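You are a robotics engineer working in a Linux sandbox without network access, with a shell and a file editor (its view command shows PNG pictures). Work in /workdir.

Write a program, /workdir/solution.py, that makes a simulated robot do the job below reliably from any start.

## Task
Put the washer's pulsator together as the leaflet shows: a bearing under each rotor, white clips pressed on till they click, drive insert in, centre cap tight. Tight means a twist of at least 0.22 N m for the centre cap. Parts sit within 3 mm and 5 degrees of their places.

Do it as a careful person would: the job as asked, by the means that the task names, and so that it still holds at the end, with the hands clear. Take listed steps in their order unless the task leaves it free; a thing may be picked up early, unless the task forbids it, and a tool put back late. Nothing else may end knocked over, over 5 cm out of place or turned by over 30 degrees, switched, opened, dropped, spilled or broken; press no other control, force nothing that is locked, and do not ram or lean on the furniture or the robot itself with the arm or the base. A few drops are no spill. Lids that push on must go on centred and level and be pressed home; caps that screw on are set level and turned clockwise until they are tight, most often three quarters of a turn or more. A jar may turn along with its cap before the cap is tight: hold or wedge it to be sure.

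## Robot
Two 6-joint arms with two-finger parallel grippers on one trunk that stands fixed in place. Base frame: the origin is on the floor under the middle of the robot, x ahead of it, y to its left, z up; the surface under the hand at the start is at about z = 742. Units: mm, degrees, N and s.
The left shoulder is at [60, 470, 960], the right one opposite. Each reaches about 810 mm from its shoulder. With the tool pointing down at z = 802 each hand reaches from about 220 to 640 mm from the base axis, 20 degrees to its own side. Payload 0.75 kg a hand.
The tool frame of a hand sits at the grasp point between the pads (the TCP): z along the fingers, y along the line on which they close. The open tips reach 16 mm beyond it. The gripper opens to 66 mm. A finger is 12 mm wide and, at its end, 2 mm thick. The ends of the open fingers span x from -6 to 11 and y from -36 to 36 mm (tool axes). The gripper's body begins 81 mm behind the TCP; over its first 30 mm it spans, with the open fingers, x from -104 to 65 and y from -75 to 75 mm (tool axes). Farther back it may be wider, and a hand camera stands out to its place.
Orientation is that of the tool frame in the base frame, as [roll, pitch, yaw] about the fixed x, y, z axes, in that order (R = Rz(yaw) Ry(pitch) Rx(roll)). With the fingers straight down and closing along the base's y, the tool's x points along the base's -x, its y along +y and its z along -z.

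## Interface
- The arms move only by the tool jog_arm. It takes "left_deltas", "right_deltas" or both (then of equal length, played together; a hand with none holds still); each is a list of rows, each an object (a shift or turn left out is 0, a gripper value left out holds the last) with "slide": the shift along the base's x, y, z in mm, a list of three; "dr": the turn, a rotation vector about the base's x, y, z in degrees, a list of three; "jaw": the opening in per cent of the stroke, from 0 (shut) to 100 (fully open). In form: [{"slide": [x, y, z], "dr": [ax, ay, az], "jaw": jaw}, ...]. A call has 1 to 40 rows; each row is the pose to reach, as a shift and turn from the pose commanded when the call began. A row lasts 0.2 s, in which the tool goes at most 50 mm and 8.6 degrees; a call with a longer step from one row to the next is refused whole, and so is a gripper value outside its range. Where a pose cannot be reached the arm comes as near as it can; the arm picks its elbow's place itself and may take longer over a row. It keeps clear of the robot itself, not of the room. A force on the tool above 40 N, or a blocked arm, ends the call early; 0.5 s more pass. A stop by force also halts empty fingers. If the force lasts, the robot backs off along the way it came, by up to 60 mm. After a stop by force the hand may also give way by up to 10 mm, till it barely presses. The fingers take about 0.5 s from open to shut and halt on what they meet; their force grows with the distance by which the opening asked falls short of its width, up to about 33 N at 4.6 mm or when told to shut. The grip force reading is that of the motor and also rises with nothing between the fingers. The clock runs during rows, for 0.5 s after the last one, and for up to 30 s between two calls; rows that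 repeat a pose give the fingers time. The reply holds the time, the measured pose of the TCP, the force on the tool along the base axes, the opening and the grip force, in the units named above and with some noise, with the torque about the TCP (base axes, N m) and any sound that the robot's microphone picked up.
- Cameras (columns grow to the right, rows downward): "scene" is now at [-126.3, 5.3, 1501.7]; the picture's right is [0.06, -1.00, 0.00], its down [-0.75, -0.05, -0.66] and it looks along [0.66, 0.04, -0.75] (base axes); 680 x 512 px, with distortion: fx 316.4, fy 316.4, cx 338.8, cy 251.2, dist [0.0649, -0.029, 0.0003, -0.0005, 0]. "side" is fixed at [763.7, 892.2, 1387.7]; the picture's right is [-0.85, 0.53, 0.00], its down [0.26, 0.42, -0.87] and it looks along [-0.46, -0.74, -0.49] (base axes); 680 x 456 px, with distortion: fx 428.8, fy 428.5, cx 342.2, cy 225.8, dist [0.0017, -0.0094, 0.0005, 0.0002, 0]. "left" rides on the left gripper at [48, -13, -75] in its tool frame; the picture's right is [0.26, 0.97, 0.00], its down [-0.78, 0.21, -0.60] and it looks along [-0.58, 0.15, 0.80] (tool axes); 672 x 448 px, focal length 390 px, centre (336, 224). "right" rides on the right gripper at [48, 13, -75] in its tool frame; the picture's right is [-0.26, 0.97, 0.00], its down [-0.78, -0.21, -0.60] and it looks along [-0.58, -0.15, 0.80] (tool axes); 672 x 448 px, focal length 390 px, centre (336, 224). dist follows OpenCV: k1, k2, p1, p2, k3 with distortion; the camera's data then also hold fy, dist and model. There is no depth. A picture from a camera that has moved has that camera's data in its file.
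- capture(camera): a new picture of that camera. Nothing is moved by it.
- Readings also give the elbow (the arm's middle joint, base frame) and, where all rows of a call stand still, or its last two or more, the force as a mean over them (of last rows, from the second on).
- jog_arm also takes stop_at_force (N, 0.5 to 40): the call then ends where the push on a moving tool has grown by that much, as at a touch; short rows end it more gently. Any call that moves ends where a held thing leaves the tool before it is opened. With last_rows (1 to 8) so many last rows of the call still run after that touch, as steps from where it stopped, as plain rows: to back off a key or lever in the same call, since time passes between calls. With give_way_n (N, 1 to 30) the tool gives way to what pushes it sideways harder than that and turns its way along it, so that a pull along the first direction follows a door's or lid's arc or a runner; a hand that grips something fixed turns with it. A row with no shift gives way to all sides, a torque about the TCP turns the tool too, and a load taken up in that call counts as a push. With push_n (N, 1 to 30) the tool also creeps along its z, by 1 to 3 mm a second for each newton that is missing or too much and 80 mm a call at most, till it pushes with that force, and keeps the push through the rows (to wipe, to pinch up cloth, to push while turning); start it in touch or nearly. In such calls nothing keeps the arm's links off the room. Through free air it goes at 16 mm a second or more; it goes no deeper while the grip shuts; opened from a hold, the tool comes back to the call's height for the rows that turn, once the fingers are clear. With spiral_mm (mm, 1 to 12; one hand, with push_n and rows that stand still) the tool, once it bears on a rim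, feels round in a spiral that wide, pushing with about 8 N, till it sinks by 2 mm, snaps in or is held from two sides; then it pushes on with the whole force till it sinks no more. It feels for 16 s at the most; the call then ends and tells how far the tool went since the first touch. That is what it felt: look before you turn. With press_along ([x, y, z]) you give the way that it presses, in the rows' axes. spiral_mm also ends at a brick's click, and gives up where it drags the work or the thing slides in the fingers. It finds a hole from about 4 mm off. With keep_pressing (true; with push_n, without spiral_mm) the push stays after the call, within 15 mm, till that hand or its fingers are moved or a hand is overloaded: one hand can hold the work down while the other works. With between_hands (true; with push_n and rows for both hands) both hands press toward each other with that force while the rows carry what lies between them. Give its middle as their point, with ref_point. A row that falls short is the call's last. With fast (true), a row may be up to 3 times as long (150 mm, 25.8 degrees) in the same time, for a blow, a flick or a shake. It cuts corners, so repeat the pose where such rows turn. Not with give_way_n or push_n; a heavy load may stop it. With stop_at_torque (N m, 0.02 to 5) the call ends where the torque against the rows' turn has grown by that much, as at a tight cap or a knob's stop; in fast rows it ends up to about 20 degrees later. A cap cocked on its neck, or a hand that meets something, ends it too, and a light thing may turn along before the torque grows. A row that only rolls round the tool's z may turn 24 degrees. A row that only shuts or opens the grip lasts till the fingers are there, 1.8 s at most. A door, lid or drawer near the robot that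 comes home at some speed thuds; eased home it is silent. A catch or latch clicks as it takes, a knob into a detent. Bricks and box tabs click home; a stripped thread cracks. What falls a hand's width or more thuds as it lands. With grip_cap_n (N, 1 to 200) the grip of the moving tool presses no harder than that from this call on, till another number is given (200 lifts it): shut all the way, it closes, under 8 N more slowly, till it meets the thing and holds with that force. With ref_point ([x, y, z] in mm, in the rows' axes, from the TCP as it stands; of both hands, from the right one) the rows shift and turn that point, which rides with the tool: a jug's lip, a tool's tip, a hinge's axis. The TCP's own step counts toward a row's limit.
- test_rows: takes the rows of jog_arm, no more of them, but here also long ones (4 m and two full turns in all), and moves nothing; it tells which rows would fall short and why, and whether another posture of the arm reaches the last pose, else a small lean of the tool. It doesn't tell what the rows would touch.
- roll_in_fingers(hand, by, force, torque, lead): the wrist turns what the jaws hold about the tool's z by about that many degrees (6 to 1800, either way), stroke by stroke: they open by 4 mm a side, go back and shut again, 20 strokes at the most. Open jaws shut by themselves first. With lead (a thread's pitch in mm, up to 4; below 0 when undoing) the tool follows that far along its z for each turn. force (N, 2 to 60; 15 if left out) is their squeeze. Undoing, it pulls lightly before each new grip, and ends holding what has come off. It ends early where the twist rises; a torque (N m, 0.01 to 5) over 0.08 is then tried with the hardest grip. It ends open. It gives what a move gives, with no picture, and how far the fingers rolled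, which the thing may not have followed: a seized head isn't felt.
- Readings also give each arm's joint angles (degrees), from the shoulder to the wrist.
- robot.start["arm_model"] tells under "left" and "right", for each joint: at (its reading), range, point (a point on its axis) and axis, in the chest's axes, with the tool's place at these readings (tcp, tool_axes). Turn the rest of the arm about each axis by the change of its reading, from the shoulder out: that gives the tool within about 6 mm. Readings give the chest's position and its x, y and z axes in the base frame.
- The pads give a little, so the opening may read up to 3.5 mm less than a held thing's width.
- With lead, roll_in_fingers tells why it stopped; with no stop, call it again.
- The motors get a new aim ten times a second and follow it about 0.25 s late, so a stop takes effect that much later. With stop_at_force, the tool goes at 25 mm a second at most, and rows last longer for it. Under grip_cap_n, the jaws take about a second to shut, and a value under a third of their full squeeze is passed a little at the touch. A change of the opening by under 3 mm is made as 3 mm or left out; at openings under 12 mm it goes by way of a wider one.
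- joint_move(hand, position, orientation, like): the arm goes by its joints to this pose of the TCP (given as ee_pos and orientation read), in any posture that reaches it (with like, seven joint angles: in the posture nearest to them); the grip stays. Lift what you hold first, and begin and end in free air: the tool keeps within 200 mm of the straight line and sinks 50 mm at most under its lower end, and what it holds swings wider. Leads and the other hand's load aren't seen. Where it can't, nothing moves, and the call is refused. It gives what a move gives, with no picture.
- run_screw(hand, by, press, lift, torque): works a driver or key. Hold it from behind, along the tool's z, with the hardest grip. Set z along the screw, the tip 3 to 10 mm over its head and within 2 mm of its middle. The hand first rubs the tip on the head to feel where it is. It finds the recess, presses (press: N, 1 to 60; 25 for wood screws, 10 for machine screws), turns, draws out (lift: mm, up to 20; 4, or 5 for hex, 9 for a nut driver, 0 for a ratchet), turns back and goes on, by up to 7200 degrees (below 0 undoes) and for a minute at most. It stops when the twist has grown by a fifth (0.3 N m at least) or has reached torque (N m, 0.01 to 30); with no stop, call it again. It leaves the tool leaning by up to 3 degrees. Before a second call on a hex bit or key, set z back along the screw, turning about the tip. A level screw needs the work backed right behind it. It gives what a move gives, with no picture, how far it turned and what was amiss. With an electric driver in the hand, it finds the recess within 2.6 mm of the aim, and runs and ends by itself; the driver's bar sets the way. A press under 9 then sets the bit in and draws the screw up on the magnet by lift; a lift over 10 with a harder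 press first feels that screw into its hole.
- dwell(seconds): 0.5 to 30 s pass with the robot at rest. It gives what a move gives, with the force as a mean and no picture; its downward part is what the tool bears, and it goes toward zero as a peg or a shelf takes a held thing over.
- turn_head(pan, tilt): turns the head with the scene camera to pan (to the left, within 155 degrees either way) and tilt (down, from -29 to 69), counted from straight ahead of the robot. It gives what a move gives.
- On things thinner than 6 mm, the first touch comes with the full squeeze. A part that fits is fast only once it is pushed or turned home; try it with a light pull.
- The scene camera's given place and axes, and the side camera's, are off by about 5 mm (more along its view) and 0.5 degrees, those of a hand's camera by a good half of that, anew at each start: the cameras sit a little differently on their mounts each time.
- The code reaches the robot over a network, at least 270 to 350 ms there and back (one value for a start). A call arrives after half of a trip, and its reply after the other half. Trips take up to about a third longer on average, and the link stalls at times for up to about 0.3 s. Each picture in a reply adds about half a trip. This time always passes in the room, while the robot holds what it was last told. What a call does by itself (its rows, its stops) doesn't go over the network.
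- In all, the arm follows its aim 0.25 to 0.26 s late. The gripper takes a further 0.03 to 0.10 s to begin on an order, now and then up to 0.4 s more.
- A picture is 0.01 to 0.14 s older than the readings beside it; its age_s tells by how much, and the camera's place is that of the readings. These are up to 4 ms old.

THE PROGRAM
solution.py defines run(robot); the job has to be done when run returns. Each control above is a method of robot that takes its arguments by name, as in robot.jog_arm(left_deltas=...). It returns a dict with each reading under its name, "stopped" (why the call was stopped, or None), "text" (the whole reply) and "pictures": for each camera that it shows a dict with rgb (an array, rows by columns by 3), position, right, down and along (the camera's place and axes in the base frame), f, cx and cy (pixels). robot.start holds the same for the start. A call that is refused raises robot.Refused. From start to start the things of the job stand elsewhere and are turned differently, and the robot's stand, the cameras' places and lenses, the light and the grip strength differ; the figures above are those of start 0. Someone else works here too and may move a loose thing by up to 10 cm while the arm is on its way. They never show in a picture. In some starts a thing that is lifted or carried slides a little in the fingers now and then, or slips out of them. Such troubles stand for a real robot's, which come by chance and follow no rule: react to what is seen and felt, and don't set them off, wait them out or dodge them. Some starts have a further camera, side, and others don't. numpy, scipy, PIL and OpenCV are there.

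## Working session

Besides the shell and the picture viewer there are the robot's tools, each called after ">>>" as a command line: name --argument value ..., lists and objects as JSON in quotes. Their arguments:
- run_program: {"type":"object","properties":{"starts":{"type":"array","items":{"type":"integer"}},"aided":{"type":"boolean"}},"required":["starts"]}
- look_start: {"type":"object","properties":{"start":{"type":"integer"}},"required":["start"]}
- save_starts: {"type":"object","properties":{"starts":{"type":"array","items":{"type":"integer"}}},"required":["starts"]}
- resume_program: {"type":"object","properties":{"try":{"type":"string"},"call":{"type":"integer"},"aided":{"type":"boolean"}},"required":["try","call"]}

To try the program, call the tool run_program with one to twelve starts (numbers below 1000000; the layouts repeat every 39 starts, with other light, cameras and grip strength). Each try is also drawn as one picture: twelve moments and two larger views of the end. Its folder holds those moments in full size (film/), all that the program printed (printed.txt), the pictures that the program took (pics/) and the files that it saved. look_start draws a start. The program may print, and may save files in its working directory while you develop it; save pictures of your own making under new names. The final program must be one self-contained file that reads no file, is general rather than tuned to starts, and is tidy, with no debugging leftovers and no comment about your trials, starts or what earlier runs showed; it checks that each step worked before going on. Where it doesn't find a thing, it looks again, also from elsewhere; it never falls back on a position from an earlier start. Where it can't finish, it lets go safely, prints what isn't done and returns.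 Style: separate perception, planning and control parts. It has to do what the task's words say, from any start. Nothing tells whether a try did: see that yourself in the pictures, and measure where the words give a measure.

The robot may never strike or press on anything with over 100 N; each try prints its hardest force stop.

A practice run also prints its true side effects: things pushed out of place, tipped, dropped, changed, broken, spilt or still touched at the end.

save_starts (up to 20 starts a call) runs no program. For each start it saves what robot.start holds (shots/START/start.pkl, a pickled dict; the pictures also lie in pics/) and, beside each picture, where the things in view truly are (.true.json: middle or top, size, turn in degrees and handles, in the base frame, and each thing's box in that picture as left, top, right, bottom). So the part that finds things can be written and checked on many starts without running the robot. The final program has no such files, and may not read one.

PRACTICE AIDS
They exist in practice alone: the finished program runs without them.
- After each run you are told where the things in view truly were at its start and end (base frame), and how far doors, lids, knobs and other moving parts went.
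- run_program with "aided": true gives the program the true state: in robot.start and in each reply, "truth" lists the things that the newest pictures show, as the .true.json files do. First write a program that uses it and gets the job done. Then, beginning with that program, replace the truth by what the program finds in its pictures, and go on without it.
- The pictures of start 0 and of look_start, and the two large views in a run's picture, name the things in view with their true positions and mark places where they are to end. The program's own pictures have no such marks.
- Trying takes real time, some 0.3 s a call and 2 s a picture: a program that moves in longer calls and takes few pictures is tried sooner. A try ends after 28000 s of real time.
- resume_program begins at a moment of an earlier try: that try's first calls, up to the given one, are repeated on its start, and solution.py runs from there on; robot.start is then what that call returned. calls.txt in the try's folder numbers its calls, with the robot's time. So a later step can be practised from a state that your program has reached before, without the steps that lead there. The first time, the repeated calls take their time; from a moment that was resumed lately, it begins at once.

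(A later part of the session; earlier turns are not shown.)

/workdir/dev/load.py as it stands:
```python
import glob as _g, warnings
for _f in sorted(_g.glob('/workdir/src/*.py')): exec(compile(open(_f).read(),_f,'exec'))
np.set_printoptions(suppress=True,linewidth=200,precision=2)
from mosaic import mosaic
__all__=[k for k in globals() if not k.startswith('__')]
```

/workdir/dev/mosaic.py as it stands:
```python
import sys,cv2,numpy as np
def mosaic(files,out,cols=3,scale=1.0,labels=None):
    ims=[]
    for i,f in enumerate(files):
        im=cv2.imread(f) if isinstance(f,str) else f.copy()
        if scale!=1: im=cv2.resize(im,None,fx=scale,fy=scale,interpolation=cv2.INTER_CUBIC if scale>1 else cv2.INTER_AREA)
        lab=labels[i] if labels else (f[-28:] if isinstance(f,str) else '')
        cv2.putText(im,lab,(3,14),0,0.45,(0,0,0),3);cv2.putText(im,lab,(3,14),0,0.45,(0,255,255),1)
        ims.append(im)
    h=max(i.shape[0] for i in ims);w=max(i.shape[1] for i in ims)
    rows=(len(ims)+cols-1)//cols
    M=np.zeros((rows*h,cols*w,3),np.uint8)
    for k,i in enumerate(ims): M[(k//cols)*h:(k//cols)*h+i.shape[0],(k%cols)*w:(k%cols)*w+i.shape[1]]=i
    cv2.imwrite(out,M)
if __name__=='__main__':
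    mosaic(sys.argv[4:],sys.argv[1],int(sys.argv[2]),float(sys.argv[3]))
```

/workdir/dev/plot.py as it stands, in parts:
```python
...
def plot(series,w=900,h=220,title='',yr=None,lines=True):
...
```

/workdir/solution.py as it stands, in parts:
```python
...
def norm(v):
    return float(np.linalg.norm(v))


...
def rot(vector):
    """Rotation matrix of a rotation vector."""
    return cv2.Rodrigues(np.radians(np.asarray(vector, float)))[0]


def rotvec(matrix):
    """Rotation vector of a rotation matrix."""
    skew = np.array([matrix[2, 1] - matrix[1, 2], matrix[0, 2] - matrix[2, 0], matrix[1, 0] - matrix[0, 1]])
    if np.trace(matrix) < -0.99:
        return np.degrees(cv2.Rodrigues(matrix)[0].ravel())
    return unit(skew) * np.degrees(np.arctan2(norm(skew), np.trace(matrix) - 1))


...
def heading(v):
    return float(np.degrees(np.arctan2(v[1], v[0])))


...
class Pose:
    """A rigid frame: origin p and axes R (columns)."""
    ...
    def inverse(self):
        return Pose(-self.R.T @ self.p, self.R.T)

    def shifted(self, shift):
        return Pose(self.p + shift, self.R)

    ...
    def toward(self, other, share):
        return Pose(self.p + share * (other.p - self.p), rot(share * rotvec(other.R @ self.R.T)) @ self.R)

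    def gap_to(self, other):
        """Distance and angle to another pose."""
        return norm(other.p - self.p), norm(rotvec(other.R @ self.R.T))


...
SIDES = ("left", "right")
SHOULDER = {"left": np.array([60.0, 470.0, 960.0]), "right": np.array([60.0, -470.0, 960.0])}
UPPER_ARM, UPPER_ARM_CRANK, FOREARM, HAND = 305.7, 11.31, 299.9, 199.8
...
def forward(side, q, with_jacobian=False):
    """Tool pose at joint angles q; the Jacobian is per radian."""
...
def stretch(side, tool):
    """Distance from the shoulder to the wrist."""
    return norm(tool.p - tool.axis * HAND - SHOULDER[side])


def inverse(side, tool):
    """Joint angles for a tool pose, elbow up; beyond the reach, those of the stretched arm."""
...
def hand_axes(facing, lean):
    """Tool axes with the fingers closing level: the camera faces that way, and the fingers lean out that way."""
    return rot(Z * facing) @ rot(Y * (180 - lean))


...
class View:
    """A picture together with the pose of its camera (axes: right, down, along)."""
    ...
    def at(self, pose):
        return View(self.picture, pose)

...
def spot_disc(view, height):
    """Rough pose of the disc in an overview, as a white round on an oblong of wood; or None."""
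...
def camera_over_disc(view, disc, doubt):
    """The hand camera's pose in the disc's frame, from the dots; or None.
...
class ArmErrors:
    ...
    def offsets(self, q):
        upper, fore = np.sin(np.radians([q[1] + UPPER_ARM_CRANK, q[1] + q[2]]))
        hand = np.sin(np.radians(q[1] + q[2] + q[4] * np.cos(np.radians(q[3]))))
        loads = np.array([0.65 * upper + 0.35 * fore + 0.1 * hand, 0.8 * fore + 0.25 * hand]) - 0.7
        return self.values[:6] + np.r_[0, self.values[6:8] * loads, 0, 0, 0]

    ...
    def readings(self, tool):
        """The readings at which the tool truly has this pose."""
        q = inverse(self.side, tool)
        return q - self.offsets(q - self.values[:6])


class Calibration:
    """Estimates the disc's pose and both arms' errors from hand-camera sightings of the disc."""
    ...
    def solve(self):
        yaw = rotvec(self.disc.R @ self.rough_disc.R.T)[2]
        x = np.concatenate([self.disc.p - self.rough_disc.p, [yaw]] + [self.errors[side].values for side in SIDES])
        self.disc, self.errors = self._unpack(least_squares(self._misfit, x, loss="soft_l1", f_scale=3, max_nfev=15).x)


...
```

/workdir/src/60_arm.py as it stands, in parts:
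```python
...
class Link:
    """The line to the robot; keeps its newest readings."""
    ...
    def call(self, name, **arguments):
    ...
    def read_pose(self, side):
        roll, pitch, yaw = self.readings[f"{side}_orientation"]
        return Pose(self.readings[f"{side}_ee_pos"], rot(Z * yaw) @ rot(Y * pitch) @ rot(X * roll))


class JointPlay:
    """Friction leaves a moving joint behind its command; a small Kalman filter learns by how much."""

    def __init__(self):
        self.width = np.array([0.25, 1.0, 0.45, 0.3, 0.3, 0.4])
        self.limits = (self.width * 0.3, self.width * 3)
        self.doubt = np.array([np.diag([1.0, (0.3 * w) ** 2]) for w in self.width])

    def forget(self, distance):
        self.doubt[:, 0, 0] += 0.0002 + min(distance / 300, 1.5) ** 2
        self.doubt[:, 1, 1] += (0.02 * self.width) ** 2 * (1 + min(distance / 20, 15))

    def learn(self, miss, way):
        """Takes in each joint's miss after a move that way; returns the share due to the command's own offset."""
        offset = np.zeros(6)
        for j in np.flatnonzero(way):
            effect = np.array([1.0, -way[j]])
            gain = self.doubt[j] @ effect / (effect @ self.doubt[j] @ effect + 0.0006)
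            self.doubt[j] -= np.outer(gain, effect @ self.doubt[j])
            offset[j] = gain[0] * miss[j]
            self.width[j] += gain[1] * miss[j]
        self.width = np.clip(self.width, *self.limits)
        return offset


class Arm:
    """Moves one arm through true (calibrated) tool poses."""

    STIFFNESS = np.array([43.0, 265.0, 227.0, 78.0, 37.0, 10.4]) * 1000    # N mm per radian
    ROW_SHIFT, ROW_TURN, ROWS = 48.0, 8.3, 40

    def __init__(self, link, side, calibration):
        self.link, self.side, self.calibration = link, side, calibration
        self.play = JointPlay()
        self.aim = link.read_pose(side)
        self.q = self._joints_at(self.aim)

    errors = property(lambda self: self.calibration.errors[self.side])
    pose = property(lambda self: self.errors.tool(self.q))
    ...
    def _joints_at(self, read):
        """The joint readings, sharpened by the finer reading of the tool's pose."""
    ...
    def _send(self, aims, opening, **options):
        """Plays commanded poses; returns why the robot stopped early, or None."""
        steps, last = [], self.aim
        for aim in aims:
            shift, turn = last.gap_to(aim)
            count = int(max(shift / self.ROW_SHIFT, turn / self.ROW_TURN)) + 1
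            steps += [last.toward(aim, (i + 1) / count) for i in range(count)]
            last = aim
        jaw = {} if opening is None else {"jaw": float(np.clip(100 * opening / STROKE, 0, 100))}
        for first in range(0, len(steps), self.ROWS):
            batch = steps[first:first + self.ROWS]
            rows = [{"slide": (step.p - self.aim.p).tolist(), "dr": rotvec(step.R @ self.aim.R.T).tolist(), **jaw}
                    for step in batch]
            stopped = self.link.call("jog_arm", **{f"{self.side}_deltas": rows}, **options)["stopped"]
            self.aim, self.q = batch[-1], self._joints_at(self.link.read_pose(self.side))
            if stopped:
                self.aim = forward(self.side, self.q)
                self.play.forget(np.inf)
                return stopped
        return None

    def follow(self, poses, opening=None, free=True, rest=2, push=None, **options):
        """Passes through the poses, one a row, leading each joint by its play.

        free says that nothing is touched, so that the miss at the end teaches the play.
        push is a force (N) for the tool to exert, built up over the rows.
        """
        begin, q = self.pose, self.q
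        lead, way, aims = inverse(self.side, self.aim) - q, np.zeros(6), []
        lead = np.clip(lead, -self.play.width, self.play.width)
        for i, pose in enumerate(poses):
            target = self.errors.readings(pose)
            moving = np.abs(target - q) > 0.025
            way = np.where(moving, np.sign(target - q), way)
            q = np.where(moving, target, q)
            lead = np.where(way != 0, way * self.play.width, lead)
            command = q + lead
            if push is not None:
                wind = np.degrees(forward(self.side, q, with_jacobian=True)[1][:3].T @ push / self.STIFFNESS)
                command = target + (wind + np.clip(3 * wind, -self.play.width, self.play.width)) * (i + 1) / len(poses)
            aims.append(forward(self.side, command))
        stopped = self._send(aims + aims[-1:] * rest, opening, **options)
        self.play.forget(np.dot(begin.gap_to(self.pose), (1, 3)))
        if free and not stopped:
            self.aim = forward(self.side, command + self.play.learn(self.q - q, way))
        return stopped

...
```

View /workdir/tmp/m.png

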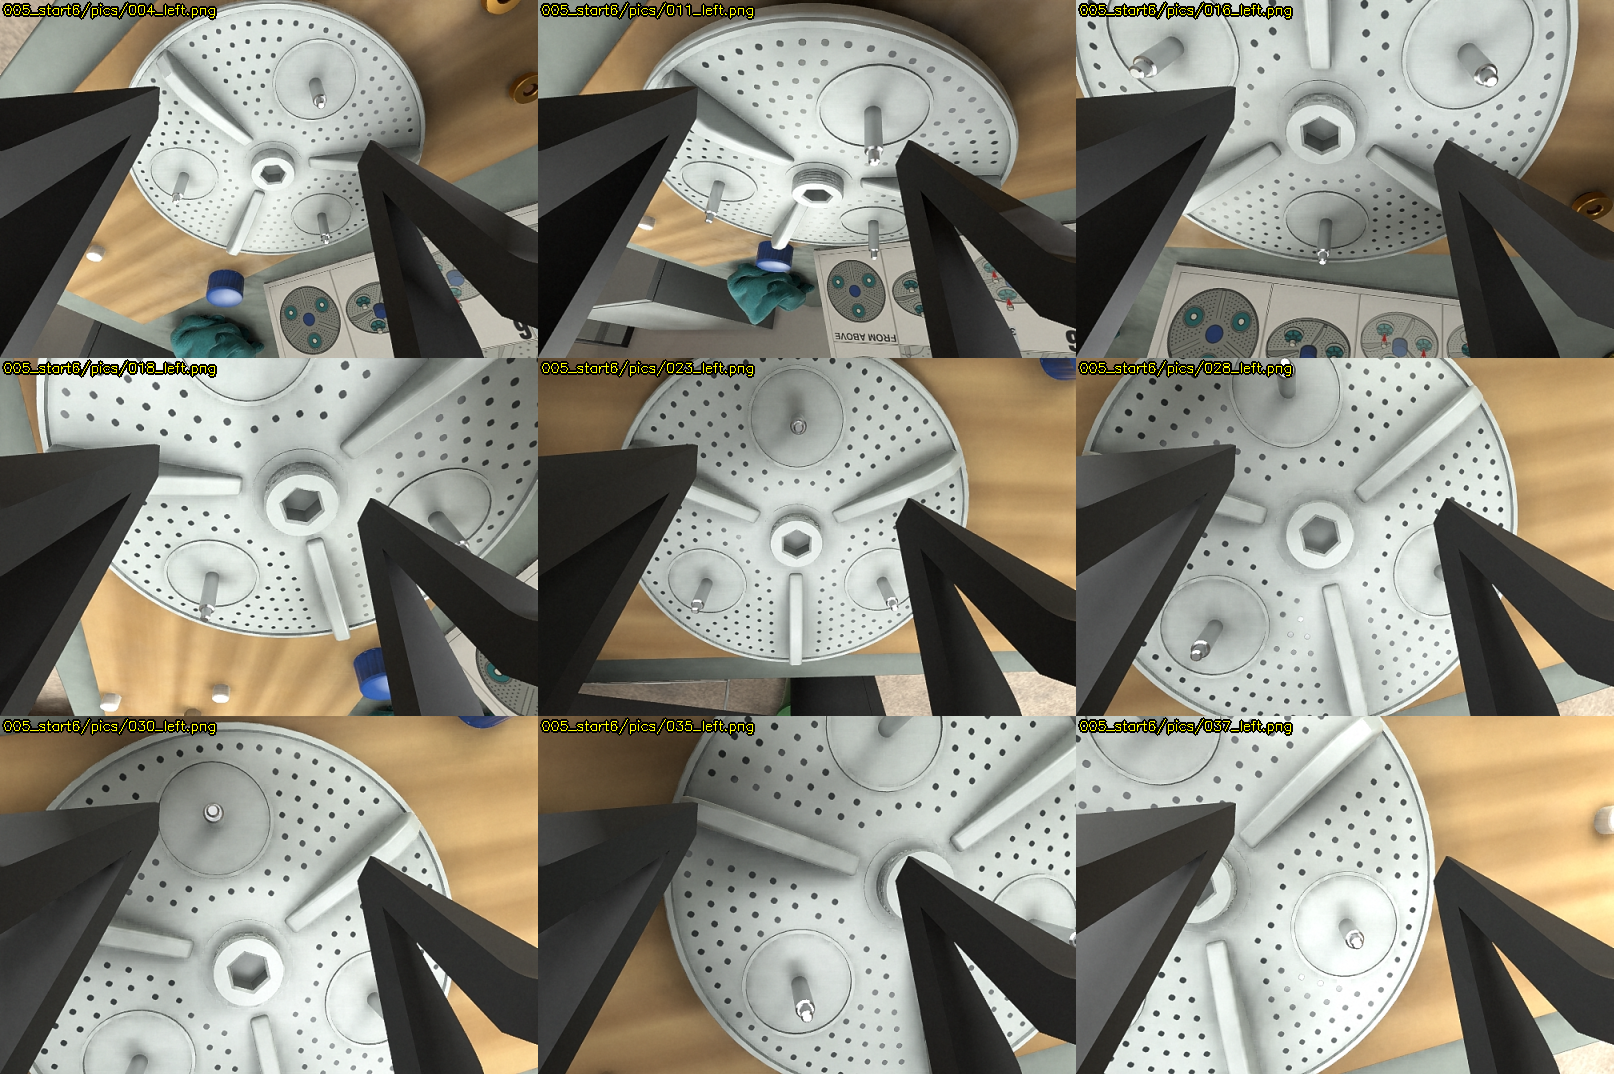

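```bash
cd /workdir && python - <<'EOF'
s=open('src/60_arm.py').read()
a=s.index('class JointPlay'); b=s.index('class Arm:')
s=s[:a]+'''def joint_friction(side, q):
    """How far each joint sags from its command, and how far friction holds it back when it moves."""
    tool, jac = forward(side, q, with_jacobian=True)
    upper, fore = np.sin(np.radians([q[1] + UPPER_ARM_CRANK, q[1] + q[2]]))
    load = upper + 0.83 * fore + 0.18 * (rot(-Z * q[0]) @ tool.axis)[0]
    sag = np.array([0, load, 0.27 * fore, -0.6 * jac[2, 3] / HAND, 0.07 - 0.33 * jac[2, 4] / HAND, 0])
    return sag, np.array([0.13, 0.46 + 0.48 * abs(load), 0.35, 0.12, 0.16, 0.12])


'''+s[b:]
s=s.replace('''        self.play = JointPlay()
        self.aim = link.read_pose(side)
        self.q = self._joints_at(self.aim)
''','''        self.aim = link.read_pose(side)
        self.q = self._joints_at(self.aim)
        self.way = np.zeros(6)
''')
s=s.replace('''            if stopped:
                self.aim = forward(self.side, self.q)
                self.play.forget(np.inf)
                return stopped
''','''            if stopped:
                self.way = np.zeros(6)
                self.aim = self._aim_for(self.q)
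                return stopped
''')
a=s.index('    def follow(')
s=s[:a]+'''    def _aim_for(self, q, push=None):
        """The command that brings the joints to q against their friction and, there, exerts a push (N)."""
        sag, friction = joint_friction(self.side, q)
        command = q - sag + self.way * friction
        if push is not None:
            command += np.degrees(forward(self.side, q, with_jacobian=True)[1][:3].T @ push / self.STIFFNESS)
        return forward(self.side, command)

    def follow(self, poses, opening=None, free=True, rest=2, **options):
        """Passes through the poses, one a row.

        free says that nothing is touched, so that a miss at the end shows the command's own error.
        """
        q, aims = self.q, []
        for pose in poses:
            target = self.errors.readings(pose)
            moving = np.abs(target - q) > 0.02
            way, self.way = self.way, np.where(moving, np.sign(target - q), self.way)
            if not aims and (way != self.way)[1:3].any():
                aims.append(self._aim_for(q))
            q = np.where(moving, target, q)
            aims.append(self._aim_for(q))
        stopped = self._send(aims + aims[-1:] * rest, opening, **options)
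        if free and not stopped:
            self.aim = self._aim_for(self.q)
        return stopped

    def line(self, goal, step=25.0, **options):
        """Moves straight to a pose."""
        start = self.pose
        shift, turn = start.gap_to(goal)
        count = int(max(shift / step, turn / min(7.0, step))) + 1
        return self.follow([start.toward(goal, (i + 1) / count) for i in range(count)], **options)

    def sweep(self, goal, floor, **options):
        """Moves to a pose by the joints, keeping the tool above the floor."""
        first, last = inverse(self.side, self.pose), inverse(self.side, goal)
        floor = min(floor, self.pose.p[2], goal.p[2])
        poses = [self.pose]
        for share in np.linspace(0, 1, 240):
            pose = forward(self.side, first + share * (last - first))
            pose.p[2] = max(pose.p[2], floor)
            shift, turn = poses[-1].gap_to(pose)
            if shift > 35 or turn > 6.8:
                poses.append(pose)
        return self.follow(poses[1:] + [goal], **options)

    def nudge(self, goal, **options):
        """One small step toward a pose. The shoulder, which has most friction, is not reversed for a trifle."""
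        tool, jac = forward(self.side, self.q + self.errors.offsets(self.q), with_jacobian=True)
        weights = np.array([1, 1, 0.4, 0.7, 0.7, 0.7])
        jac = weights[:, None] * np.vstack([np.radians(jac[:3]), jac[3:]])
        pull = jac.T @ (weights * np.r_[goal.p - tool.p, rotvec(goal.R @ tool.R.T)])
        step = np.linalg.solve(jac.T @ jac + 0.1 * np.eye(6), pull)
        if -0.7 < step[1] * self.way[1] < 0:
            step = np.linalg.solve(jac.T @ jac + np.diag([0.1, 1e6, 0.1, 0.1, 0.1, 0.1]), pull)
        return self.follow([self.errors.tool(self.q + share * step) for share in (0.5, 1)], **options)

    def settle(self, goal, within=0.5, tries=6):
        """Closes in on a nearby pose in free air; returns whether it got there."""
        for attempt in range(tries + 1):
            if norm((goal.p - self.pose.p) * (1, 1, 0.4)) < within and self.pose.gap_to(goal)[1] < 1 + within:
                return True
            if attempt < tries and self.nudge(goal):
                break
        return False

    def set_opening(self, opening, rest=1, **options):
        return self._send([self.aim] * (1 + rest), opening, **options)
'''
open('src/60_arm.py','w').write(s)
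EOF
cat > dev/common.py <<'EOF'

import pickle
np.set_printoptions(suppress=True,linewidth=200,precision=2)
LOG=open('log.txt','w')
def log(*a): print(*a,file=LOG,flush=True)
PARK={s:Pose(SHOULDER[s]*[1,1.12,1]+[190,0,10],hand_axes(0,0)) for s in SIDES}
D=[]
def snap(a,tag):
    r=a.link.call('capture',camera=a.side); v=View(r['pictures'][a.side])
    a.q=a._joints_at(v.pose@a.errors.given_mount.inverse()); v=v.at(a.pose@a.errors.mount)
    c=a.calibration.disc
    D.append(dict(tag=tag,side=a.side,q=a.q,pic=v.picture,cam=(v.pose.p,v.pose.R),tool=(a.pose.p,a.pose.R),gap=a.gap,truth=r.get('truth'),disc=(c.p,c.R)))
    v.truth=r.get('truth'); return v
def begin(robot):
    link=Link(robot)
    cal=Calibration({s:link.read_pose(s).inverse()@View(robot.start['pictures'][s]).pose for s in SIDES})
    arms={s:Arm(link,s,cal) for s in SIDES}
    for s in SIDES: arms[s].sweep(PARK[s],950)
    r=link.call('capture',camera='scene'); sc=View(r['pictures']['scene']); cal.rough_disc=cal.disc=spot_disc(sc,780.)
    D.append(dict(tag='scene',pic=sc.picture,truth=r.get('truth')))
    return link,cal,arms,r.get('truth')
def calib(a):
    cal=a.calibration; s=a.side; az=heading(cal.disc.p-SHOULDER[s])
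    for k,(daz,lean,dist) in enumerate([(-150,-15,330),(-150,-30,220),(-70,0,230),(0,15,260),(70,0,230),(150,-30,200)]):
        R=hand_axes(az+daz,lean); m=a.errors.mount
        g=Pose(cal.disc.p-R@m.axis*dist-R@m.p,R); g.p[2]=max(g.p[2],cal.disc.p[2]+90)
        while stretch(s,g)>580: g=g.shifted(-rot(Z*az)[:,0]*5)
        a.sweep(g,900,rest=3); miss=a.pose.p-g.p; v=snap(a,'cal')
        c=camera_over_disc(v,cal.disc,60 if k<2 else 30)
        log(s,k,'miss',miss,None if c is None else np.r_[(cal.disc@c).p-v.pose.p,(cal.disc@c).gap_to(v.pose)[1]])
        if c is not None: cal.sightings.append((s,a.q,c)); cal.solve()
    log(cal.disc.p,heading(cal.disc.R[:,0])-90,cal.errors[s].values)
def save(): pickle.dump(D,open('D.pkl','wb'))
EOF
cat > dev/x6.py <<'EOF'
def run(robot):
    link,cal,arms,T=begin(robot)
    for s in SIDES:
        a=arms[s]; calib(a)
        g=a.pose
        for o in (66,52,38,24,12,0,66):
            a.set_opening(o,rest=3); snap(a,'fingers')
        for d in ([0,0,-10],[2,0,-10],[2,-2,-14],[0,0,-18],[0,0,-22]):
            G=g.shifted(d); o=''
            for i in range(4):
                a.nudge(G); o+=str(np.r_[a.pose.p-G.p,a.pose.gap_to(G)[1]])
            log(d,o)
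        for t in T:
            if t['name'] not in ('rotor bearing','small rotor','rotor clip','drive insert','centre cap'): continue
            c=np.array(t['centre'])
            if min(SIDES,key=lambda h:norm(c-SHOULDER[h]))!=s: continue
            az=heading(c-SHOULDER[s])
            L=[(150,-30)]+([(60,20),(-30,20),(-120,10)] if t['name']=='drive insert' else [(30,15)])
            for daz,lean in L:
                g=Pose(c+Z*(50 if t['name']!='centre cap' else 55),hand_axes(az+daz,lean)); q=inverse(s,g)
                if stretch(s,g)>590 or q[4]<15 or q[4]>122 or abs(q[5])>170: continue
                if (g@np.array([[x,y,-81] for x in (-104,65) for y in (-75,75)]))[:,0].min()<185 or norm((c-cal.disc.p)[:2])<190: continue
                a.line(Pose([*a.pose.p[:2],cal.disc.p[2]+100],a.pose.R)); a.sweep(Pose([*g.p[:2],cal.disc.p[2]+100],g.R),cal.disc.p[2]+100)
                a.line(g,rest=3); log(t['name'],a.pose.p-g.p); snap(a,t['name']); D[-1]['t']=t
        a.line(Pose([*a.pose.p[:2],cal.disc.p[2]+110],a.pose.R)); a.sweep(PARK[s],950)
    save()
EOF
cat src/*.py dev/common.py dev/x6.py > solution.py
```

```text
(no output)
```

>>> run_program --starts '[0,2,14,17]' --aided true

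```text
start 0: the program ran to its end; ended at 378 s after 176 calls; force stops 0; side effects: none; picture: runs/010_start0/film.png
truly, at the start (base frame, mm): rotor bearing middle [408.0, 220.0, 762.0], turned -102.0 degrees; small rotor middle [426.0, 378.0, 765.0], turned -156.0 degrees; rotor bearing middle [496.0, 201.0, 762.0], turned -102.0 degrees; small rotor middle [662.0, 139.0, 764.0], turned 144.0 degrees; rotor bearing middle [584.0, 182.0, 762.0], turned -102.0 degrees; small rotor middle [649.0, 368.0, 765.0], turned -30.0 degrees; drive insert middle [317.0, -441.0, 752.0], turned -175.0 degrees; rotor clip middle [599.0, -229.0, 749.0], turned 53.0 degrees; rotor clip middle [206.0, -291.0, 749.0], turned -27.0 degrees; rotor clip middle [428.0, -470.0, 752.0], turned -134.0 degrees; centre cap middle [390.0, -334.0, 770.0], turned -68.0 degrees; pulsator disc middle [461.0, -11.0, 788.0], turned -102.0 degrees; pulsator parts board middle [461.0, -11.0, 755.0], turned -102.0 degrees; teal t-shirt middle [659.0, -419.0, 772.0], its own corners (two of the hem, then the upper outer ends) [[716.0, -415.0, 744.0], [691.0, -474.0, 744.0], [647.0, -519.0, 744.0], [618.0, -394.0, 743.0]], the middle of its top edge [653.0, -473.0, 770.0], 21% lying open
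truly, at the end (base frame, mm): rotor bearing middle [408.0, 220.0, 762.0], turned -102.0 degrees; small rotor middle [426.0, 378.0, 765.0], turned -156.0 degrees; rotor bearing middle [496.0, 201.0, 762.0], turned -102.0 degrees; small rotor middle [662.0, 139.0, 764.0], turned 144.0 degrees; rotor bearing middle [584.0, 182.0, 762.0], turned -102.0 degrees; small rotor middle [649.0, 368.0, 765.0], turned -30.0 degrees; drive insert middle [317.0, -441.0, 752.0], turned -175.0 degrees; rotor clip middle [635.0, -158.0, 749.0], turned 48.0 degrees; rotor clip middle [206.0, -291.0, 749.0], turned -27.0 degrees; rotor clip middle [428.0, -470.0, 752.0], turned -134.0 degrees; centre cap middle [390.0, -334.0, 770.0], turned -68.0 degrees

start 2: the program ran to its end; ended at 342 s after 164 calls; force stops 0; side effects: none; picture: runs/010_start2/film.png
truly, at the start (base frame, mm): rotor bearing middle [389.0, 168.0, 750.0], turned -94.0 degrees; small rotor middle [326.0, 344.0, 749.0], turned -134.0 degrees; rotor bearing middle [479.0, 162.0, 750.0], turned -94.0 degrees; small rotor middle [322.0, 226.0, 750.0], turned 76.0 degrees; rotor bearing middle [569.0, 156.0, 750.0], turned -94.0 degrees; small rotor middle [626.0, 347.0, 753.0], turned 131.0 degrees; drive insert middle [318.0, -436.0, 756.0], turned -127.0 degrees; rotor clip middle [456.0, -236.0, 748.0], turned -16.0 degrees; rotor clip middle [653.0, -185.0, 736.0], turned -109.0 degrees; rotor clip middle [268.0, -222.0, 736.0], turned -90.0 degrees; centre cap middle [282.0, -298.0, 753.0], turned 6.0 degrees; pulsator disc middle [475.0, -53.0, 775.0], turned -94.0 degrees; pulsator parts board middle [475.0, -53.0, 743.0], turned -94.0 degrees
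truly, at the end (base frame, mm): rotor bearing middle [389.0, 168.0, 750.0], turned -94.0 degrees; small rotor middle [326.0, 344.0, 749.0], turned -134.0 degrees; rotor bearing middle [479.0, 162.0, 750.0], turned -94.0 degrees; small rotor middle [322.0, 226.0, 750.0], turned 76.0 degrees; rotor bearing middle [569.0, 156.0, 750.0], turned -94.0 degrees; small rotor middle [626.0, 347.0, 753.0], turned 131.0 degrees; drive insert middle [318.0, -436.0, 756.0], turned -127.0 degrees; rotor clip middle [456.0, -236.0, 748.0], turned -16.0 degrees; rotor clip middle [653.0, -185.0, 736.0], turned -109.0 degrees; rotor clip middle [268.0, -222.0, 736.0], turned -90.0 degrees; centre cap middle [282.0, -298.0, 753.0], turned 6.0 degrees

start 14: the program ran to its end; ended at 380 s after 179 calls; force stops 0; side effects: none; picture: runs/010_start14/film.png
truly, at the start (base frame, mm): rotor bearing middle [316.0, 220.0, 769.0], turned -79.0 degrees; small rotor middle [257.0, 334.0, 772.0], turned 138.0 degrees; rotor bearing middle [404.0, 238.0, 769.0], turned -79.0 degrees; small rotor middle [473.0, 470.0, 769.0], turned -12.0 degrees; rotor bearing middle [492.0, 255.0, 769.0], turned -79.0 degrees; small rotor middle [491.0, 362.0, 772.0], turned 33.0 degrees; drive insert middle [292.0, -102.0, 758.0], turned -176.0 degrees; rotor clip middle [635.0, -337.0, 767.0], turned -89.0 degrees; rotor clip middle [584.0, -203.0, 767.0], turned 160.0 degrees; rotor clip middle [505.0, -335.0, 767.0], turned 19.0 degrees; centre cap middle [397.0, -272.0, 776.0], turned -149.0 degrees; pulsator disc middle [455.0, 28.0, 794.0], turned -79.0 degrees; pulsator parts board middle [455.0, 28.0, 762.0], turned -79.0 degrees
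truly, at the end (base frame, mm): rotor bearing middle [316.0, 220.0, 769.0], turned -79.0 degrees; small rotor middle [257.0, 334.0, 772.0], turned 138.0 degrees; rotor bearing middle [404.0, 238.0, 769.0], turned -79.0 degrees; small rotor middle [473.0, 470.0, 769.0], turned -12.0 degrees; rotor bearing middle [492.0, 255.0, 769.0], turned -79.0 degrees; small rotor middle [491.0, 362.0, 772.0], turned 33.0 degrees; drive insert middle [292.0, -102.0, 758.0], turned -176.0 degrees; rotor clip middle [635.0, -337.0, 767.0], turned -89.0 degrees; rotor clip middle [584.0, -203.0, 767.0], turned 160.0 degrees; rotor clip middle [505.0, -335.0, 767.0], turned 19.0 degrees; centre cap middle [397.0, -272.0, 776.0], turned -149.0 degrees

start 17: the program ran to its end; ended at 399 s after 191 calls; force stops 0; side effects: none; picture: runs/010_start17/film.png
truly, at the start (base frame, mm): rotor bearing middle [400.0, 194.0, 754.0], turned -92.0 degrees; small rotor middle [617.0, 281.0, 757.0], turned -4.0 degrees; rotor bearing middle [490.0, 190.0, 754.0], turned -92.0 degrees; small rotor middle [318.0, 231.0, 751.0], turned -117.0 degrees; rotor bearing middle [580.0, 187.0, 754.0], turned -92.0 degrees; small rotor middle [534.0, 250.0, 757.0], turned -86.0 degrees; drive insert middle [338.0, -291.0, 760.0], turned -14.0 degrees; rotor clip middle [317.0, -140.0, 745.0], turned 153.0 degrees; rotor clip middle [413.0, -333.0, 752.0], turned -179.0 degrees; rotor clip middle [404.0, -435.0, 752.0], turned 112.0 degrees; centre cap middle [611.0, -341.0, 761.0], turned -173.0 degrees; pulsator disc middle [492.0, -25.0, 779.0], turned -92.0 degrees; pulsator parts board middle [492.0, -25.0, 747.0], turned -92.0 degrees; pulsator leaflet middle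 [790.0, -45.0, 866.0], turned -90.0 degrees
truly, at the end (base frame, mm): rotor bearing middle [400.0, 194.0, 754.0], turned -92.0 degrees; small rotor middle [617.0, 281.0, 757.0], turned -4.0 degrees; rotor bearing middle [490.0, 190.0, 754.0], turned -92.0 degrees; small rotor middle [318.0, 231.0, 751.0], turned -117.0 degrees; rotor bearing middle [580.0, 187.0, 754.0], turned -92.0 degrees; small rotor middle [534.0, 250.0, 757.0], turned -86.0 degrees; drive insert middle [338.0, -291.0, 760.0], turned -14.0 degrees; rotor clip middle [317.0, -140.0, 745.0], turned 153.0 degrees; rotor clip middle [413.0, -333.0, 752.0], turned -179.0 degrees; rotor clip middle [404.0, -435.0, 752.0], turned 112.0 degrees; centre cap middle [611.0, -341.0, 761.0], turned -173.0 degrees
```

```bash
cd /workdir && cat runs/010_start0/log.txt; grep '^\[[02],' runs/010_start2/log.txt
```

```text
left 0 miss [ 0.35 -0.1  -0.12] [-10.58   8.95   0.69   4.63]
left 1 miss [ 1.28  0.71 -0.6 ] [ 0.07 -0.04  0.22  0.26]
left 2 miss [-1.03 -1.44  1.78] [-0.85  1.28 -0.28  0.2 ]
left 3 miss [0.72 1.42 0.12] [ 0.1  -0.42  0.77  0.14]
left 4 miss [-1.5  -0.23  0.43] [-0.12  0.2   0.26  0.05]
left 5 miss [ 0.13 -0.15 -1.31] [0.12 0.1  0.12 0.19]
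[466.46 -16.22 779.37] -102.43121341488666 [ 0.37  0.02  0.01 -2.28 -2.8  -0.59  0.02 -0.05  0.58 -0.14  1.19 -0.34 -0.03 -0.01]
[0, 0, -10] [ 0.82 -0.62  1.66  0.13][ 0.52 -0.62  0.05  0.15][-2.34  1.07 -2.87  0.95][1.47 0.18 0.25 0.15]
[2, 0, -10] [0.73 0.4  0.35 0.33][0.52 0.5  0.45 0.31][-0.3  -0.35  0.44  0.27][-0.2  -0.58 -1.43  0.19]
[2, -2, -14] [-0.15 -0.59  2.89  0.24][-1.18  0.82 -2.69  0.35][-0.37  0.12 -0.06  0.18][ 0.13 -0.84  1.22  0.54]
[0, 0, -18] [ 0.41  0.83 -0.68  0.79][ 0.16 -1.68  0.67  0.61][-0.76  2.49 -4.77  1.42][ 1.51 -1.88  4.31  0.58]
[0, 0, -22] [-0.73  0.77 -2.63  0.9 ][ 0.06 -0.91  1.81  1.  ][ 0.36 -0.12 -1.39  0.79][ 0.27 -0.12 -1.49  0.88]
rotor bearing [ 0.34 -1.25 -3.72]
rotor bearing [ 0.8  -0.13  2.22]
small rotor [-1.53 -0.51 -1.09]
small rotor [ 0.9  -0.81 -0.05]
rotor bearing [-0.1   0.38  2.83]
rotor bearing [-0.86  0.41 -0.26]
rotor bearing [-1.46  1.64 -1.11]
rotor bearing [ 0.8   0.55 -0.  ]
small rotor [-2.6   1.47 -0.37]
small rotor [-0.1   0.47  0.53]
right 0 miss [ 0.48  2.79 -4.5 ] [ 5.66 -2.35 -7.55  2.52]
right 1 miss [-0.71  2.28  2.61] [1.52 1.68 0.61 0.13]
right 2 miss [ 0.64 -3.12 -0.08] [ 0.44  2.68 -0.76  0.52]
right 3 miss [1.02 0.58 1.6 ] [-0.8   0.8  -0.36  0.28]
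right 4 miss [-1.58 -0.54 -2.54] [-0.95  0.93  0.43  0.02]
right 5 miss [2.07 0.36 3.57] [-0.04 -0.61 -0.28  0.05]
[467.77 -15.34 779.8 ] -102.18686959396837 [ 0.    0.33 -0.08 -1.74 -1.01  1.58 -0.08 -0.08 -1.61  1.72  4.55  0.11 -0.41 -0.  ]
[0, 0, -10] [-1.54 -0.35 -2.38  0.28][-0.49 -0.84 -2.21  0.65][ 0.81 -0.22 -0.18  0.37][-0.01  2.28  0.33  0.14]
[2, 0, -10] [-0.7  -0.15 -1.38  0.56][ 0.21 -1.28 -1.69  0.66][0.93 0.42 1.63 0.35][-0.02  2.04  0.33  0.04]
[2, -2, -14] [-0.42 -0.42 -0.59  0.84][ 0.59 -0.45  0.91  0.8 ][ 0.3  -0.15 -0.01  0.7 ][-0.53 -0.04 -2.23  0.66]
[0, 0, -18] [ 1.36 -1.84  1.77  0.63][-0.55  0.12 -2.33  0.38][-0.74  0.67 -1.3   0.19][1.   0.94 2.53 0.22]
[0, 0, -22] [ 1.06 -0.52  2.52  0.43][-1.54  1.37 -2.53  0.5 ][-0.2  -0.54 -1.63  0.79][-0.36 -0.85 -1.44  0.99]
drive insert [-0.81 -0.54 -0.18]
drive insert [-0.23 -0.   -1.99]
drive insert [-0.02  0.4   0.53]
rotor clip [-0.73  1.31  0.88]
rotor clip [1.44 0.83 1.96]
rotor clip [-1.13 -0.18 -3.21]
rotor clip [-0.87 -0.02 -1.2 ]
centre cap [-0.9  -0.08 -2.89]
centre cap [2.03 0.32 1.74]
[0, 0, -10] [1.9  0.19 1.77 0.4 ][-1.17  0.93 -0.66  0.49][ 1.16 -2.2   2.38  0.39][-2.08  1.15 -4.86  0.76]
[2, 0, -10] [ 1.25 -2.    3.67  0.72][-1.85  1.53 -2.54  0.57][ 1.68 -0.41  2.07  0.48][-0.39  0.35 -0.84  0.13]
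[2, -2, -14] [ 1.18 -0.22  1.67  0.26][-1.5   0.55 -1.67  0.44][ 1.95 -1.5   2.95  0.62][-0.72  0.87 -1.35  0.4 ]
[0, 0, -18] [-0.67  0.15 -2.07  0.88][ 0.32 -0.67  2.44  0.77][1.5  0.15 1.03 0.56][-1.77 -0.28 -4.08  1.1 ]
[0, 0, -22] [-0.66  0.52  0.22  1.04][ 0.95 -0.46  0.84  0.48][-1.17  1.9  -5.89  1.12][ 2.1  -1.65  5.84  0.44]
[0, 0, -10] [-0.41 -1.6  -1.8   0.77][ 0.6   1.42 -0.39  0.11][-0.21  1.15 -1.17  0.39][ 0.62 -2.22 -1.46  0.86]
[2, 0, -10] [-0.6   0.86  0.43  0.14][ 0.29 -0.05  0.44  0.21][-0.19  0.16  0.14  0.22][-0.41 -0.25 -0.56  0.25]
[2, -2, -14] [0.49 0.49 1.91 0.27][-0.5   0.2  -0.96  0.27][ 0.03 -0.37 -1.4   0.5 ][ 1.08 -0.9   0.28  0.48]
[0, 0, -18] [ 0.64 -0.09  3.16  0.36][-1.08  0.38 -0.48  0.31][-0.47  1.23 -0.07  0.13][ 0.14  0.25 -0.16  0.18]
[0, 0, -22] [-2.07 -1.44 -2.75  0.58][2.26 0.9  2.14 0.19][0.54 0.73 0.83 0.2 ][-0.89 -1.15 -1.78  0.6 ]
```

```bash
cd /workdir && cat > dev/x7.py <<'EOF'
def run(robot):
    link,cal,arms,T=begin(robot); L=[]
    s='left'; a=arms[s]; g=Pose([500,250,900],hand_axes(-28,10)); a.sweep(g,900); q0=inverse(s,a.aim)
    def go(tag,d):
        a._send([forward(s,q0+d)]*2,None); L.append((tag,d,a.q-q0,a.force,a.torque))
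    for j,st in enumerate((.02,.06,.04,.03,.03,.04)):
        e=np.eye(6)[j]*st
        for k in list(range(1,36))+list(range(34,-21,-1)): go(j,e*k)
        go(-1,e*0)
    pickle.dump(L,open('log.pkl','wb'))
EOF
cat src/*.py dev/common.py dev/x7.py > solution.py
```

```text
(no output)
```

>>> run_program --starts '[4]' --aided true

```text
start 4: the program ran to its end; ended at 664 s after 550 calls; force stops 0; side effects: none; picture: runs/011_start4/film.png
truly, at the start (base frame, mm): rotor bearing middle [440.0, 233.0, 762.0], turned -102.0 degrees; small rotor middle [683.0, 390.0, 765.0], turned -37.0 degrees; rotor bearing middle [528.0, 214.0, 762.0], turned -102.0 degrees; small rotor middle [552.0, 327.0, 765.0], turned -85.0 degrees; rotor bearing middle [616.0, 196.0, 762.0], turned -102.0 degrees; small rotor middle [635.0, 297.0, 765.0], turned 36.0 degrees; drive insert middle [264.0, -210.0, 756.0], turned -151.0 degrees; rotor clip middle [366.0, -229.0, 761.0], turned -142.0 degrees; rotor clip middle [400.0, -175.0, 761.0], turned -155.0 degrees; rotor clip middle [548.0, -272.0, 761.0], turned 113.0 degrees; centre cap middle [459.0, -205.0, 770.0], turned 134.0 degrees; pulsator disc middle [494.0, 2.0, 787.0], turned -102.0 degrees; pulsator parts board middle [494.0, 2.0, 755.0], turned -102.0 degrees
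truly, at the end (base frame, mm): rotor bearing middle [440.0, 233.0, 762.0], turned -102.0 degrees; small rotor middle [683.0, 390.0, 765.0], turned -37.0 degrees; rotor bearing middle [528.0, 214.0, 762.0], turned -102.0 degrees; small rotor middle [552.0, 327.0, 765.0], turned -85.0 degrees; rotor bearing middle [616.0, 196.0, 762.0], turned -102.0 degrees; small rotor middle [635.0, 297.0, 765.0], turned 36.0 degrees; drive insert middle [264.0, -210.0, 756.0], turned -151.0 degrees; rotor clip middle [366.0, -229.0, 761.0], turned -142.0 degrees; rotor clip middle [400.0, -175.0, 761.0], turned -155.0 degrees; rotor clip middle [548.0, -272.0, 761.0], turned 113.0 degrees; centre cap middle [459.0, -205.0, 770.0], turned 134.0 degrees; pulsator disc middle [494.0, 2.0, 787.0], turned -102.0 degrees; pulsator parts board middle [494.0, 2.0, 755.0], turned -102.0 degrees; pulsator leaflet middle [789.0, -64.0, 875.0], turned -101.0 degrees
```

```bash
cd /workdir/dev && python -c "
from load import *
from plot import plot
import pickle
L=pickle.load(open('../runs/011_start4/log.pkl','rb'))
ims=[]
for j in range(6):
    l=[x for x in L if x[0]==j]; n=np.arange(len(l))
    ims.append(plot([(n,[x[2][j] for x in l]),(n,[x[1][j]+l[0][2][j] for x in l])],w=800,h=200,title=f'j{j+1} read, cmd'))
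    ims.append(plot([(n,[x[2][k]-l[0][2][k] if k!=j else 0 for x in l]) for k in range(6)],w=800,h=200,title='others'))
mosaic(ims,'../tmp/p.png',2)
"
```

```text
(no output)
```

View /workdir/tmp/p.png

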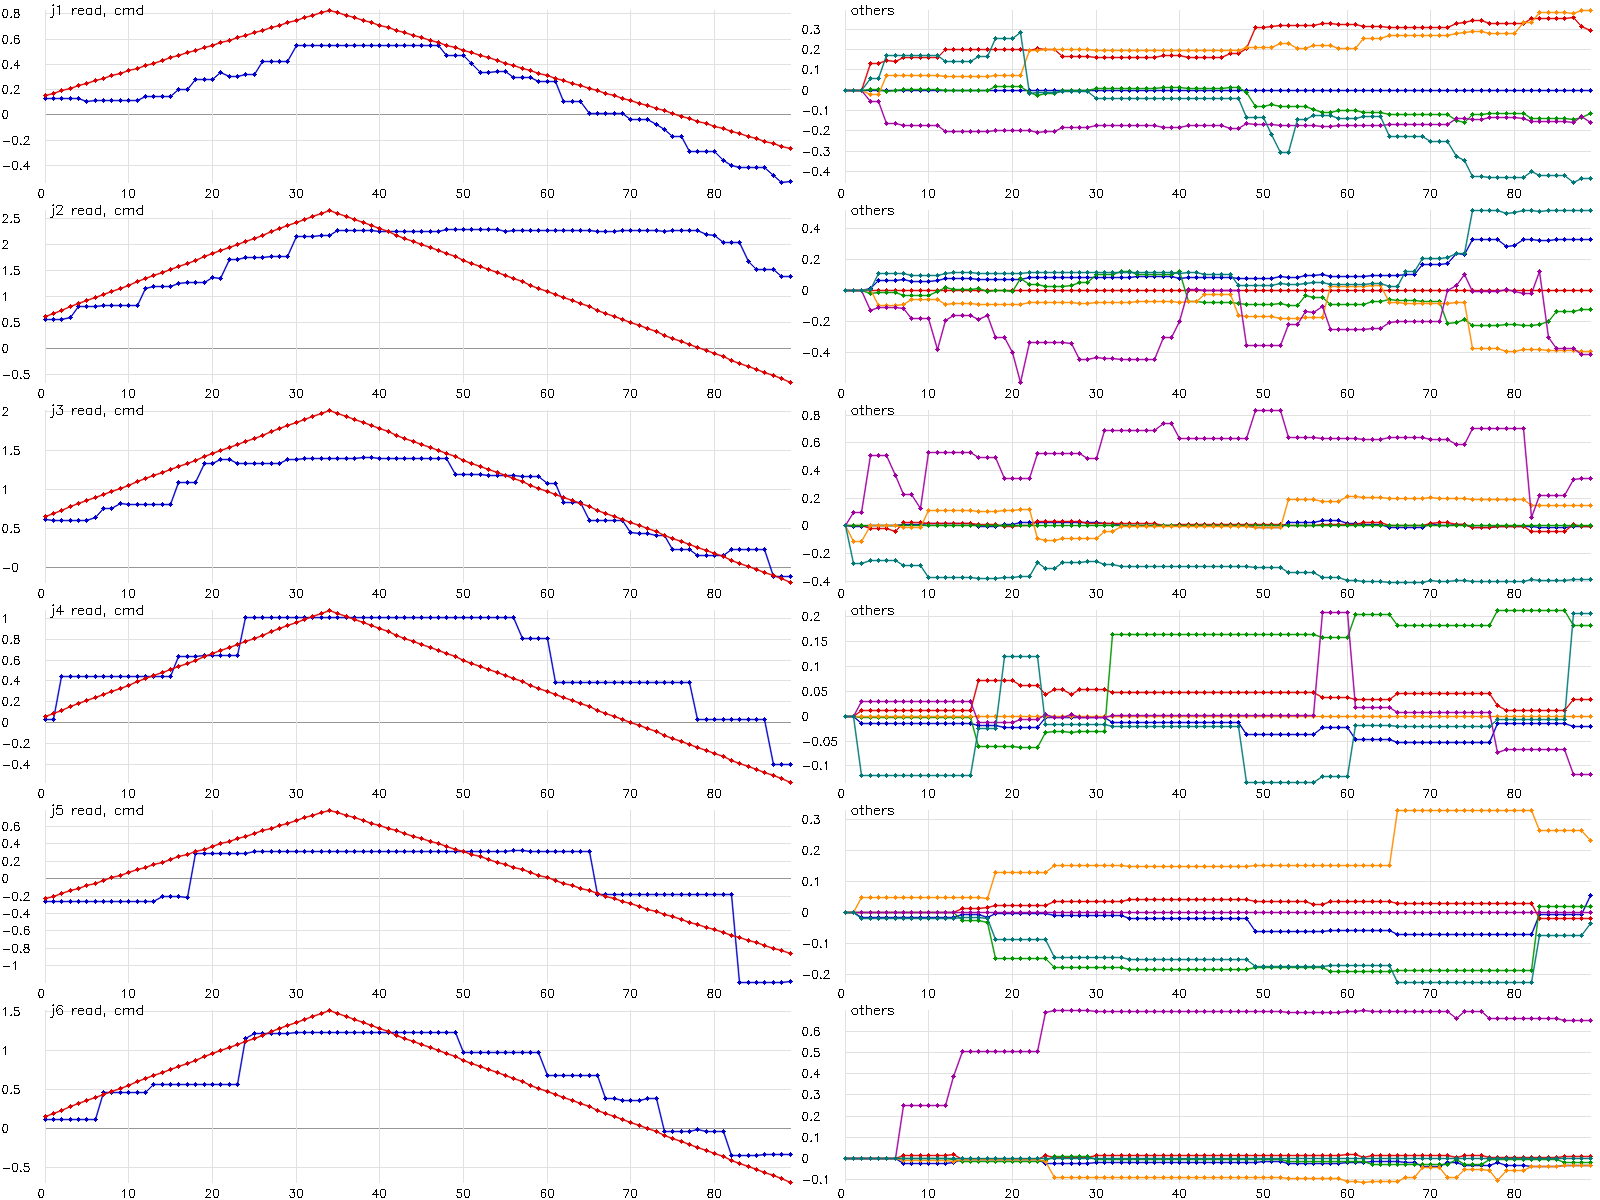

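```bash
cd /workdir && cat > dev/x7.py <<'EOF'
def run(robot):
    link,cal,arms,T=begin(robot); L=[]; rng=np.random.default_rng(int(abs(cal.disc.p[1])))
    s='left'; a=arms[s]
    def rpy(R): return [float(np.degrees(np.arctan2(R[2,1],R[2,2]))),float(np.degrees(-np.arcsin(R[2,0]))),heading(R[:,0])]
    g=PARK[s]; link.call('joint_move',hand=s,position=g.p.tolist(),orientation=rpy(g.R),like=link.readings[s+'_joint angles']); a.aim=g
    for n in range(7):
        while True:
            az=-rng.uniform(45,65); fl=rng.integers(2)
            G=Pose(SHOULDER[s]+rot(Z*az)[:,0]*rng.uniform(420,720)+Z*-60,hand_axes(az+rng.uniform(-80,80)+180*fl,rng.uniform(0,40)*(1-2*fl)))
            q0=inverse(s,G)
            if stretch(s,G)<580 and 25<q0[4]<115 and abs(q0[5])<160: break
        for mode,(gain,step,rest) in enumerate([(0,3,2),(.4,3,2),(.8,3,2),(0,7,2),(.4,7,2),(.5,0,2),(0,3,6)]):
            a.sweep(G.shifted(Z*60),900,free=False); a.line(G.shifted(Z*40),step=7,free=False); trim=np.zeros(3); E=[]
            for k in range(9):
                g=G.shifted(Z*(40-step*k))
                if k: a._send([a._aim_for(inverse(s,g)).shifted(trim)]*(1+rest),None)
                e=a.pose.p-g.p; trim-=gain*e; E.append(np.r_[rot(-Z*az)@e,a.q-inverse(s,g)])
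            L.append((mode,np.array(E)))
    pickle.dump(L,open('log.pkl','wb'))
EOF
cat src/*.py dev/common.py dev/x7.py > solution.py
```

```text
(no output)
```

>>> run_program --starts '[4,21]' --aided true

```text
start 4: the program ran to its end; ended at 816 s after 496 calls; force stops 0; side effects: none; picture: runs/012_start4/film.png
truly, at the start (base frame, mm): rotor bearing middle [440.0, 233.0, 762.0], turned -102.0 degrees; small rotor middle [683.0, 390.0, 765.0], turned -37.0 degrees; rotor bearing middle [528.0, 214.0, 762.0], turned -102.0 degrees; small rotor middle [552.0, 327.0, 765.0], turned -85.0 degrees; rotor bearing middle [616.0, 196.0, 762.0], turned -102.0 degrees; small rotor middle [635.0, 297.0, 765.0], turned 36.0 degrees; drive insert middle [264.0, -210.0, 756.0], turned -151.0 degrees; rotor clip middle [366.0, -229.0, 761.0], turned -142.0 degrees; rotor clip middle [400.0, -175.0, 761.0], turned -155.0 degrees; rotor clip middle [548.0, -272.0, 761.0], turned 113.0 degrees; centre cap middle [459.0, -205.0, 770.0], turned 134.0 degrees; pulsator disc middle [494.0, 2.0, 787.0], turned -102.0 degrees; pulsator parts board middle [494.0, 2.0, 755.0], turned -102.0 degrees
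truly, at the end (base frame, mm): rotor bearing middle [440.0, 233.0, 762.0], turned -102.0 degrees; small rotor middle [683.0, 390.0, 765.0], turned -37.0 degrees; small rotor middle [552.0, 327.0, 765.0], turned -85.0 degrees; rotor bearing middle [616.0, 196.0, 762.0], turned -102.0 degrees; small rotor middle [635.0, 297.0, 765.0], turned 36.0 degrees; drive insert middle [264.0, -210.0, 756.0], turned -151.0 degrees; rotor clip middle [366.0, -229.0, 761.0], turned -142.0 degrees; rotor clip middle [400.0, -175.0, 761.0], turned -155.0 degrees; rotor clip middle [548.0, -272.0, 761.0], turned 113.0 degrees; centre cap middle [459.0, -205.0, 770.0], turned 134.0 degrees; pulsator disc middle [494.0, 2.0, 787.0], turned -102.0 degrees; pulsator parts board middle [494.0, 2.0, 755.0], turned -102.0 degrees

start 21: the program ran to its end; ended at 844 s after 495 calls; force stops 0; side effects: none; picture: runs/012_start21/film.png
truly, at the start (base frame, mm): rotor bearing middle [431.0, 264.0, 764.0], turned -102.0 degrees; small rotor middle [429.0, 473.0, 767.0], turned 162.0 degrees; rotor bearing middle [520.0, 246.0, 764.0], turned -102.0 degrees; small rotor middle [673.0, 283.0, 767.0], turned 167.0 degrees; rotor bearing middle [608.0, 228.0, 764.0], turned -102.0 degrees; small rotor middle [706.0, 407.0, 767.0], turned -119.0 degrees; drive insert middle [529.0, -246.0, 770.0], turned -79.0 degrees; rotor clip middle [256.0, -105.0, 751.0], turned -173.0 degrees; rotor clip middle [340.0, -207.0, 763.0], turned -107.0 degrees; rotor clip middle [595.0, -207.0, 763.0], turned 13.0 degrees; centre cap middle [381.0, -340.0, 772.0], turned -68.0 degrees; pulsator disc middle [486.0, 34.0, 790.0], turned -102.0 degrees; pulsator parts board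 middle [486.0, 34.0, 757.0], turned -102.0 degrees
truly, at the end (base frame, mm): rotor bearing middle [431.0, 264.0, 764.0], turned -102.0 degrees; small rotor middle [429.0, 473.0, 767.0], turned 162.0 degrees; rotor bearing middle [520.0, 246.0, 764.0], turned -102.0 degrees; small rotor middle [673.0, 283.0, 767.0], turned 167.0 degrees; rotor bearing middle [608.0, 228.0, 764.0], turned -102.0 degrees; small rotor middle [706.0, 407.0, 767.0], turned -119.0 degrees; drive insert middle [529.0, -246.0, 770.0], turned -79.0 degrees; rotor clip middle [256.0, -105.0, 751.0], turned -173.0 degrees; rotor clip middle [340.0, -207.0, 763.0], turned -107.0 degrees; rotor clip middle [595.0, -207.0, 763.0], turned 13.0 degrees; centre cap middle [381.0, -340.0, 772.0], turned -68.0 degrees; pulsator disc middle [486.0, 34.0, 790.0], turned -102.0 degrees; pulsator parts board middle [486.0, 34.0, 757.0], turned -102.0 degrees
```

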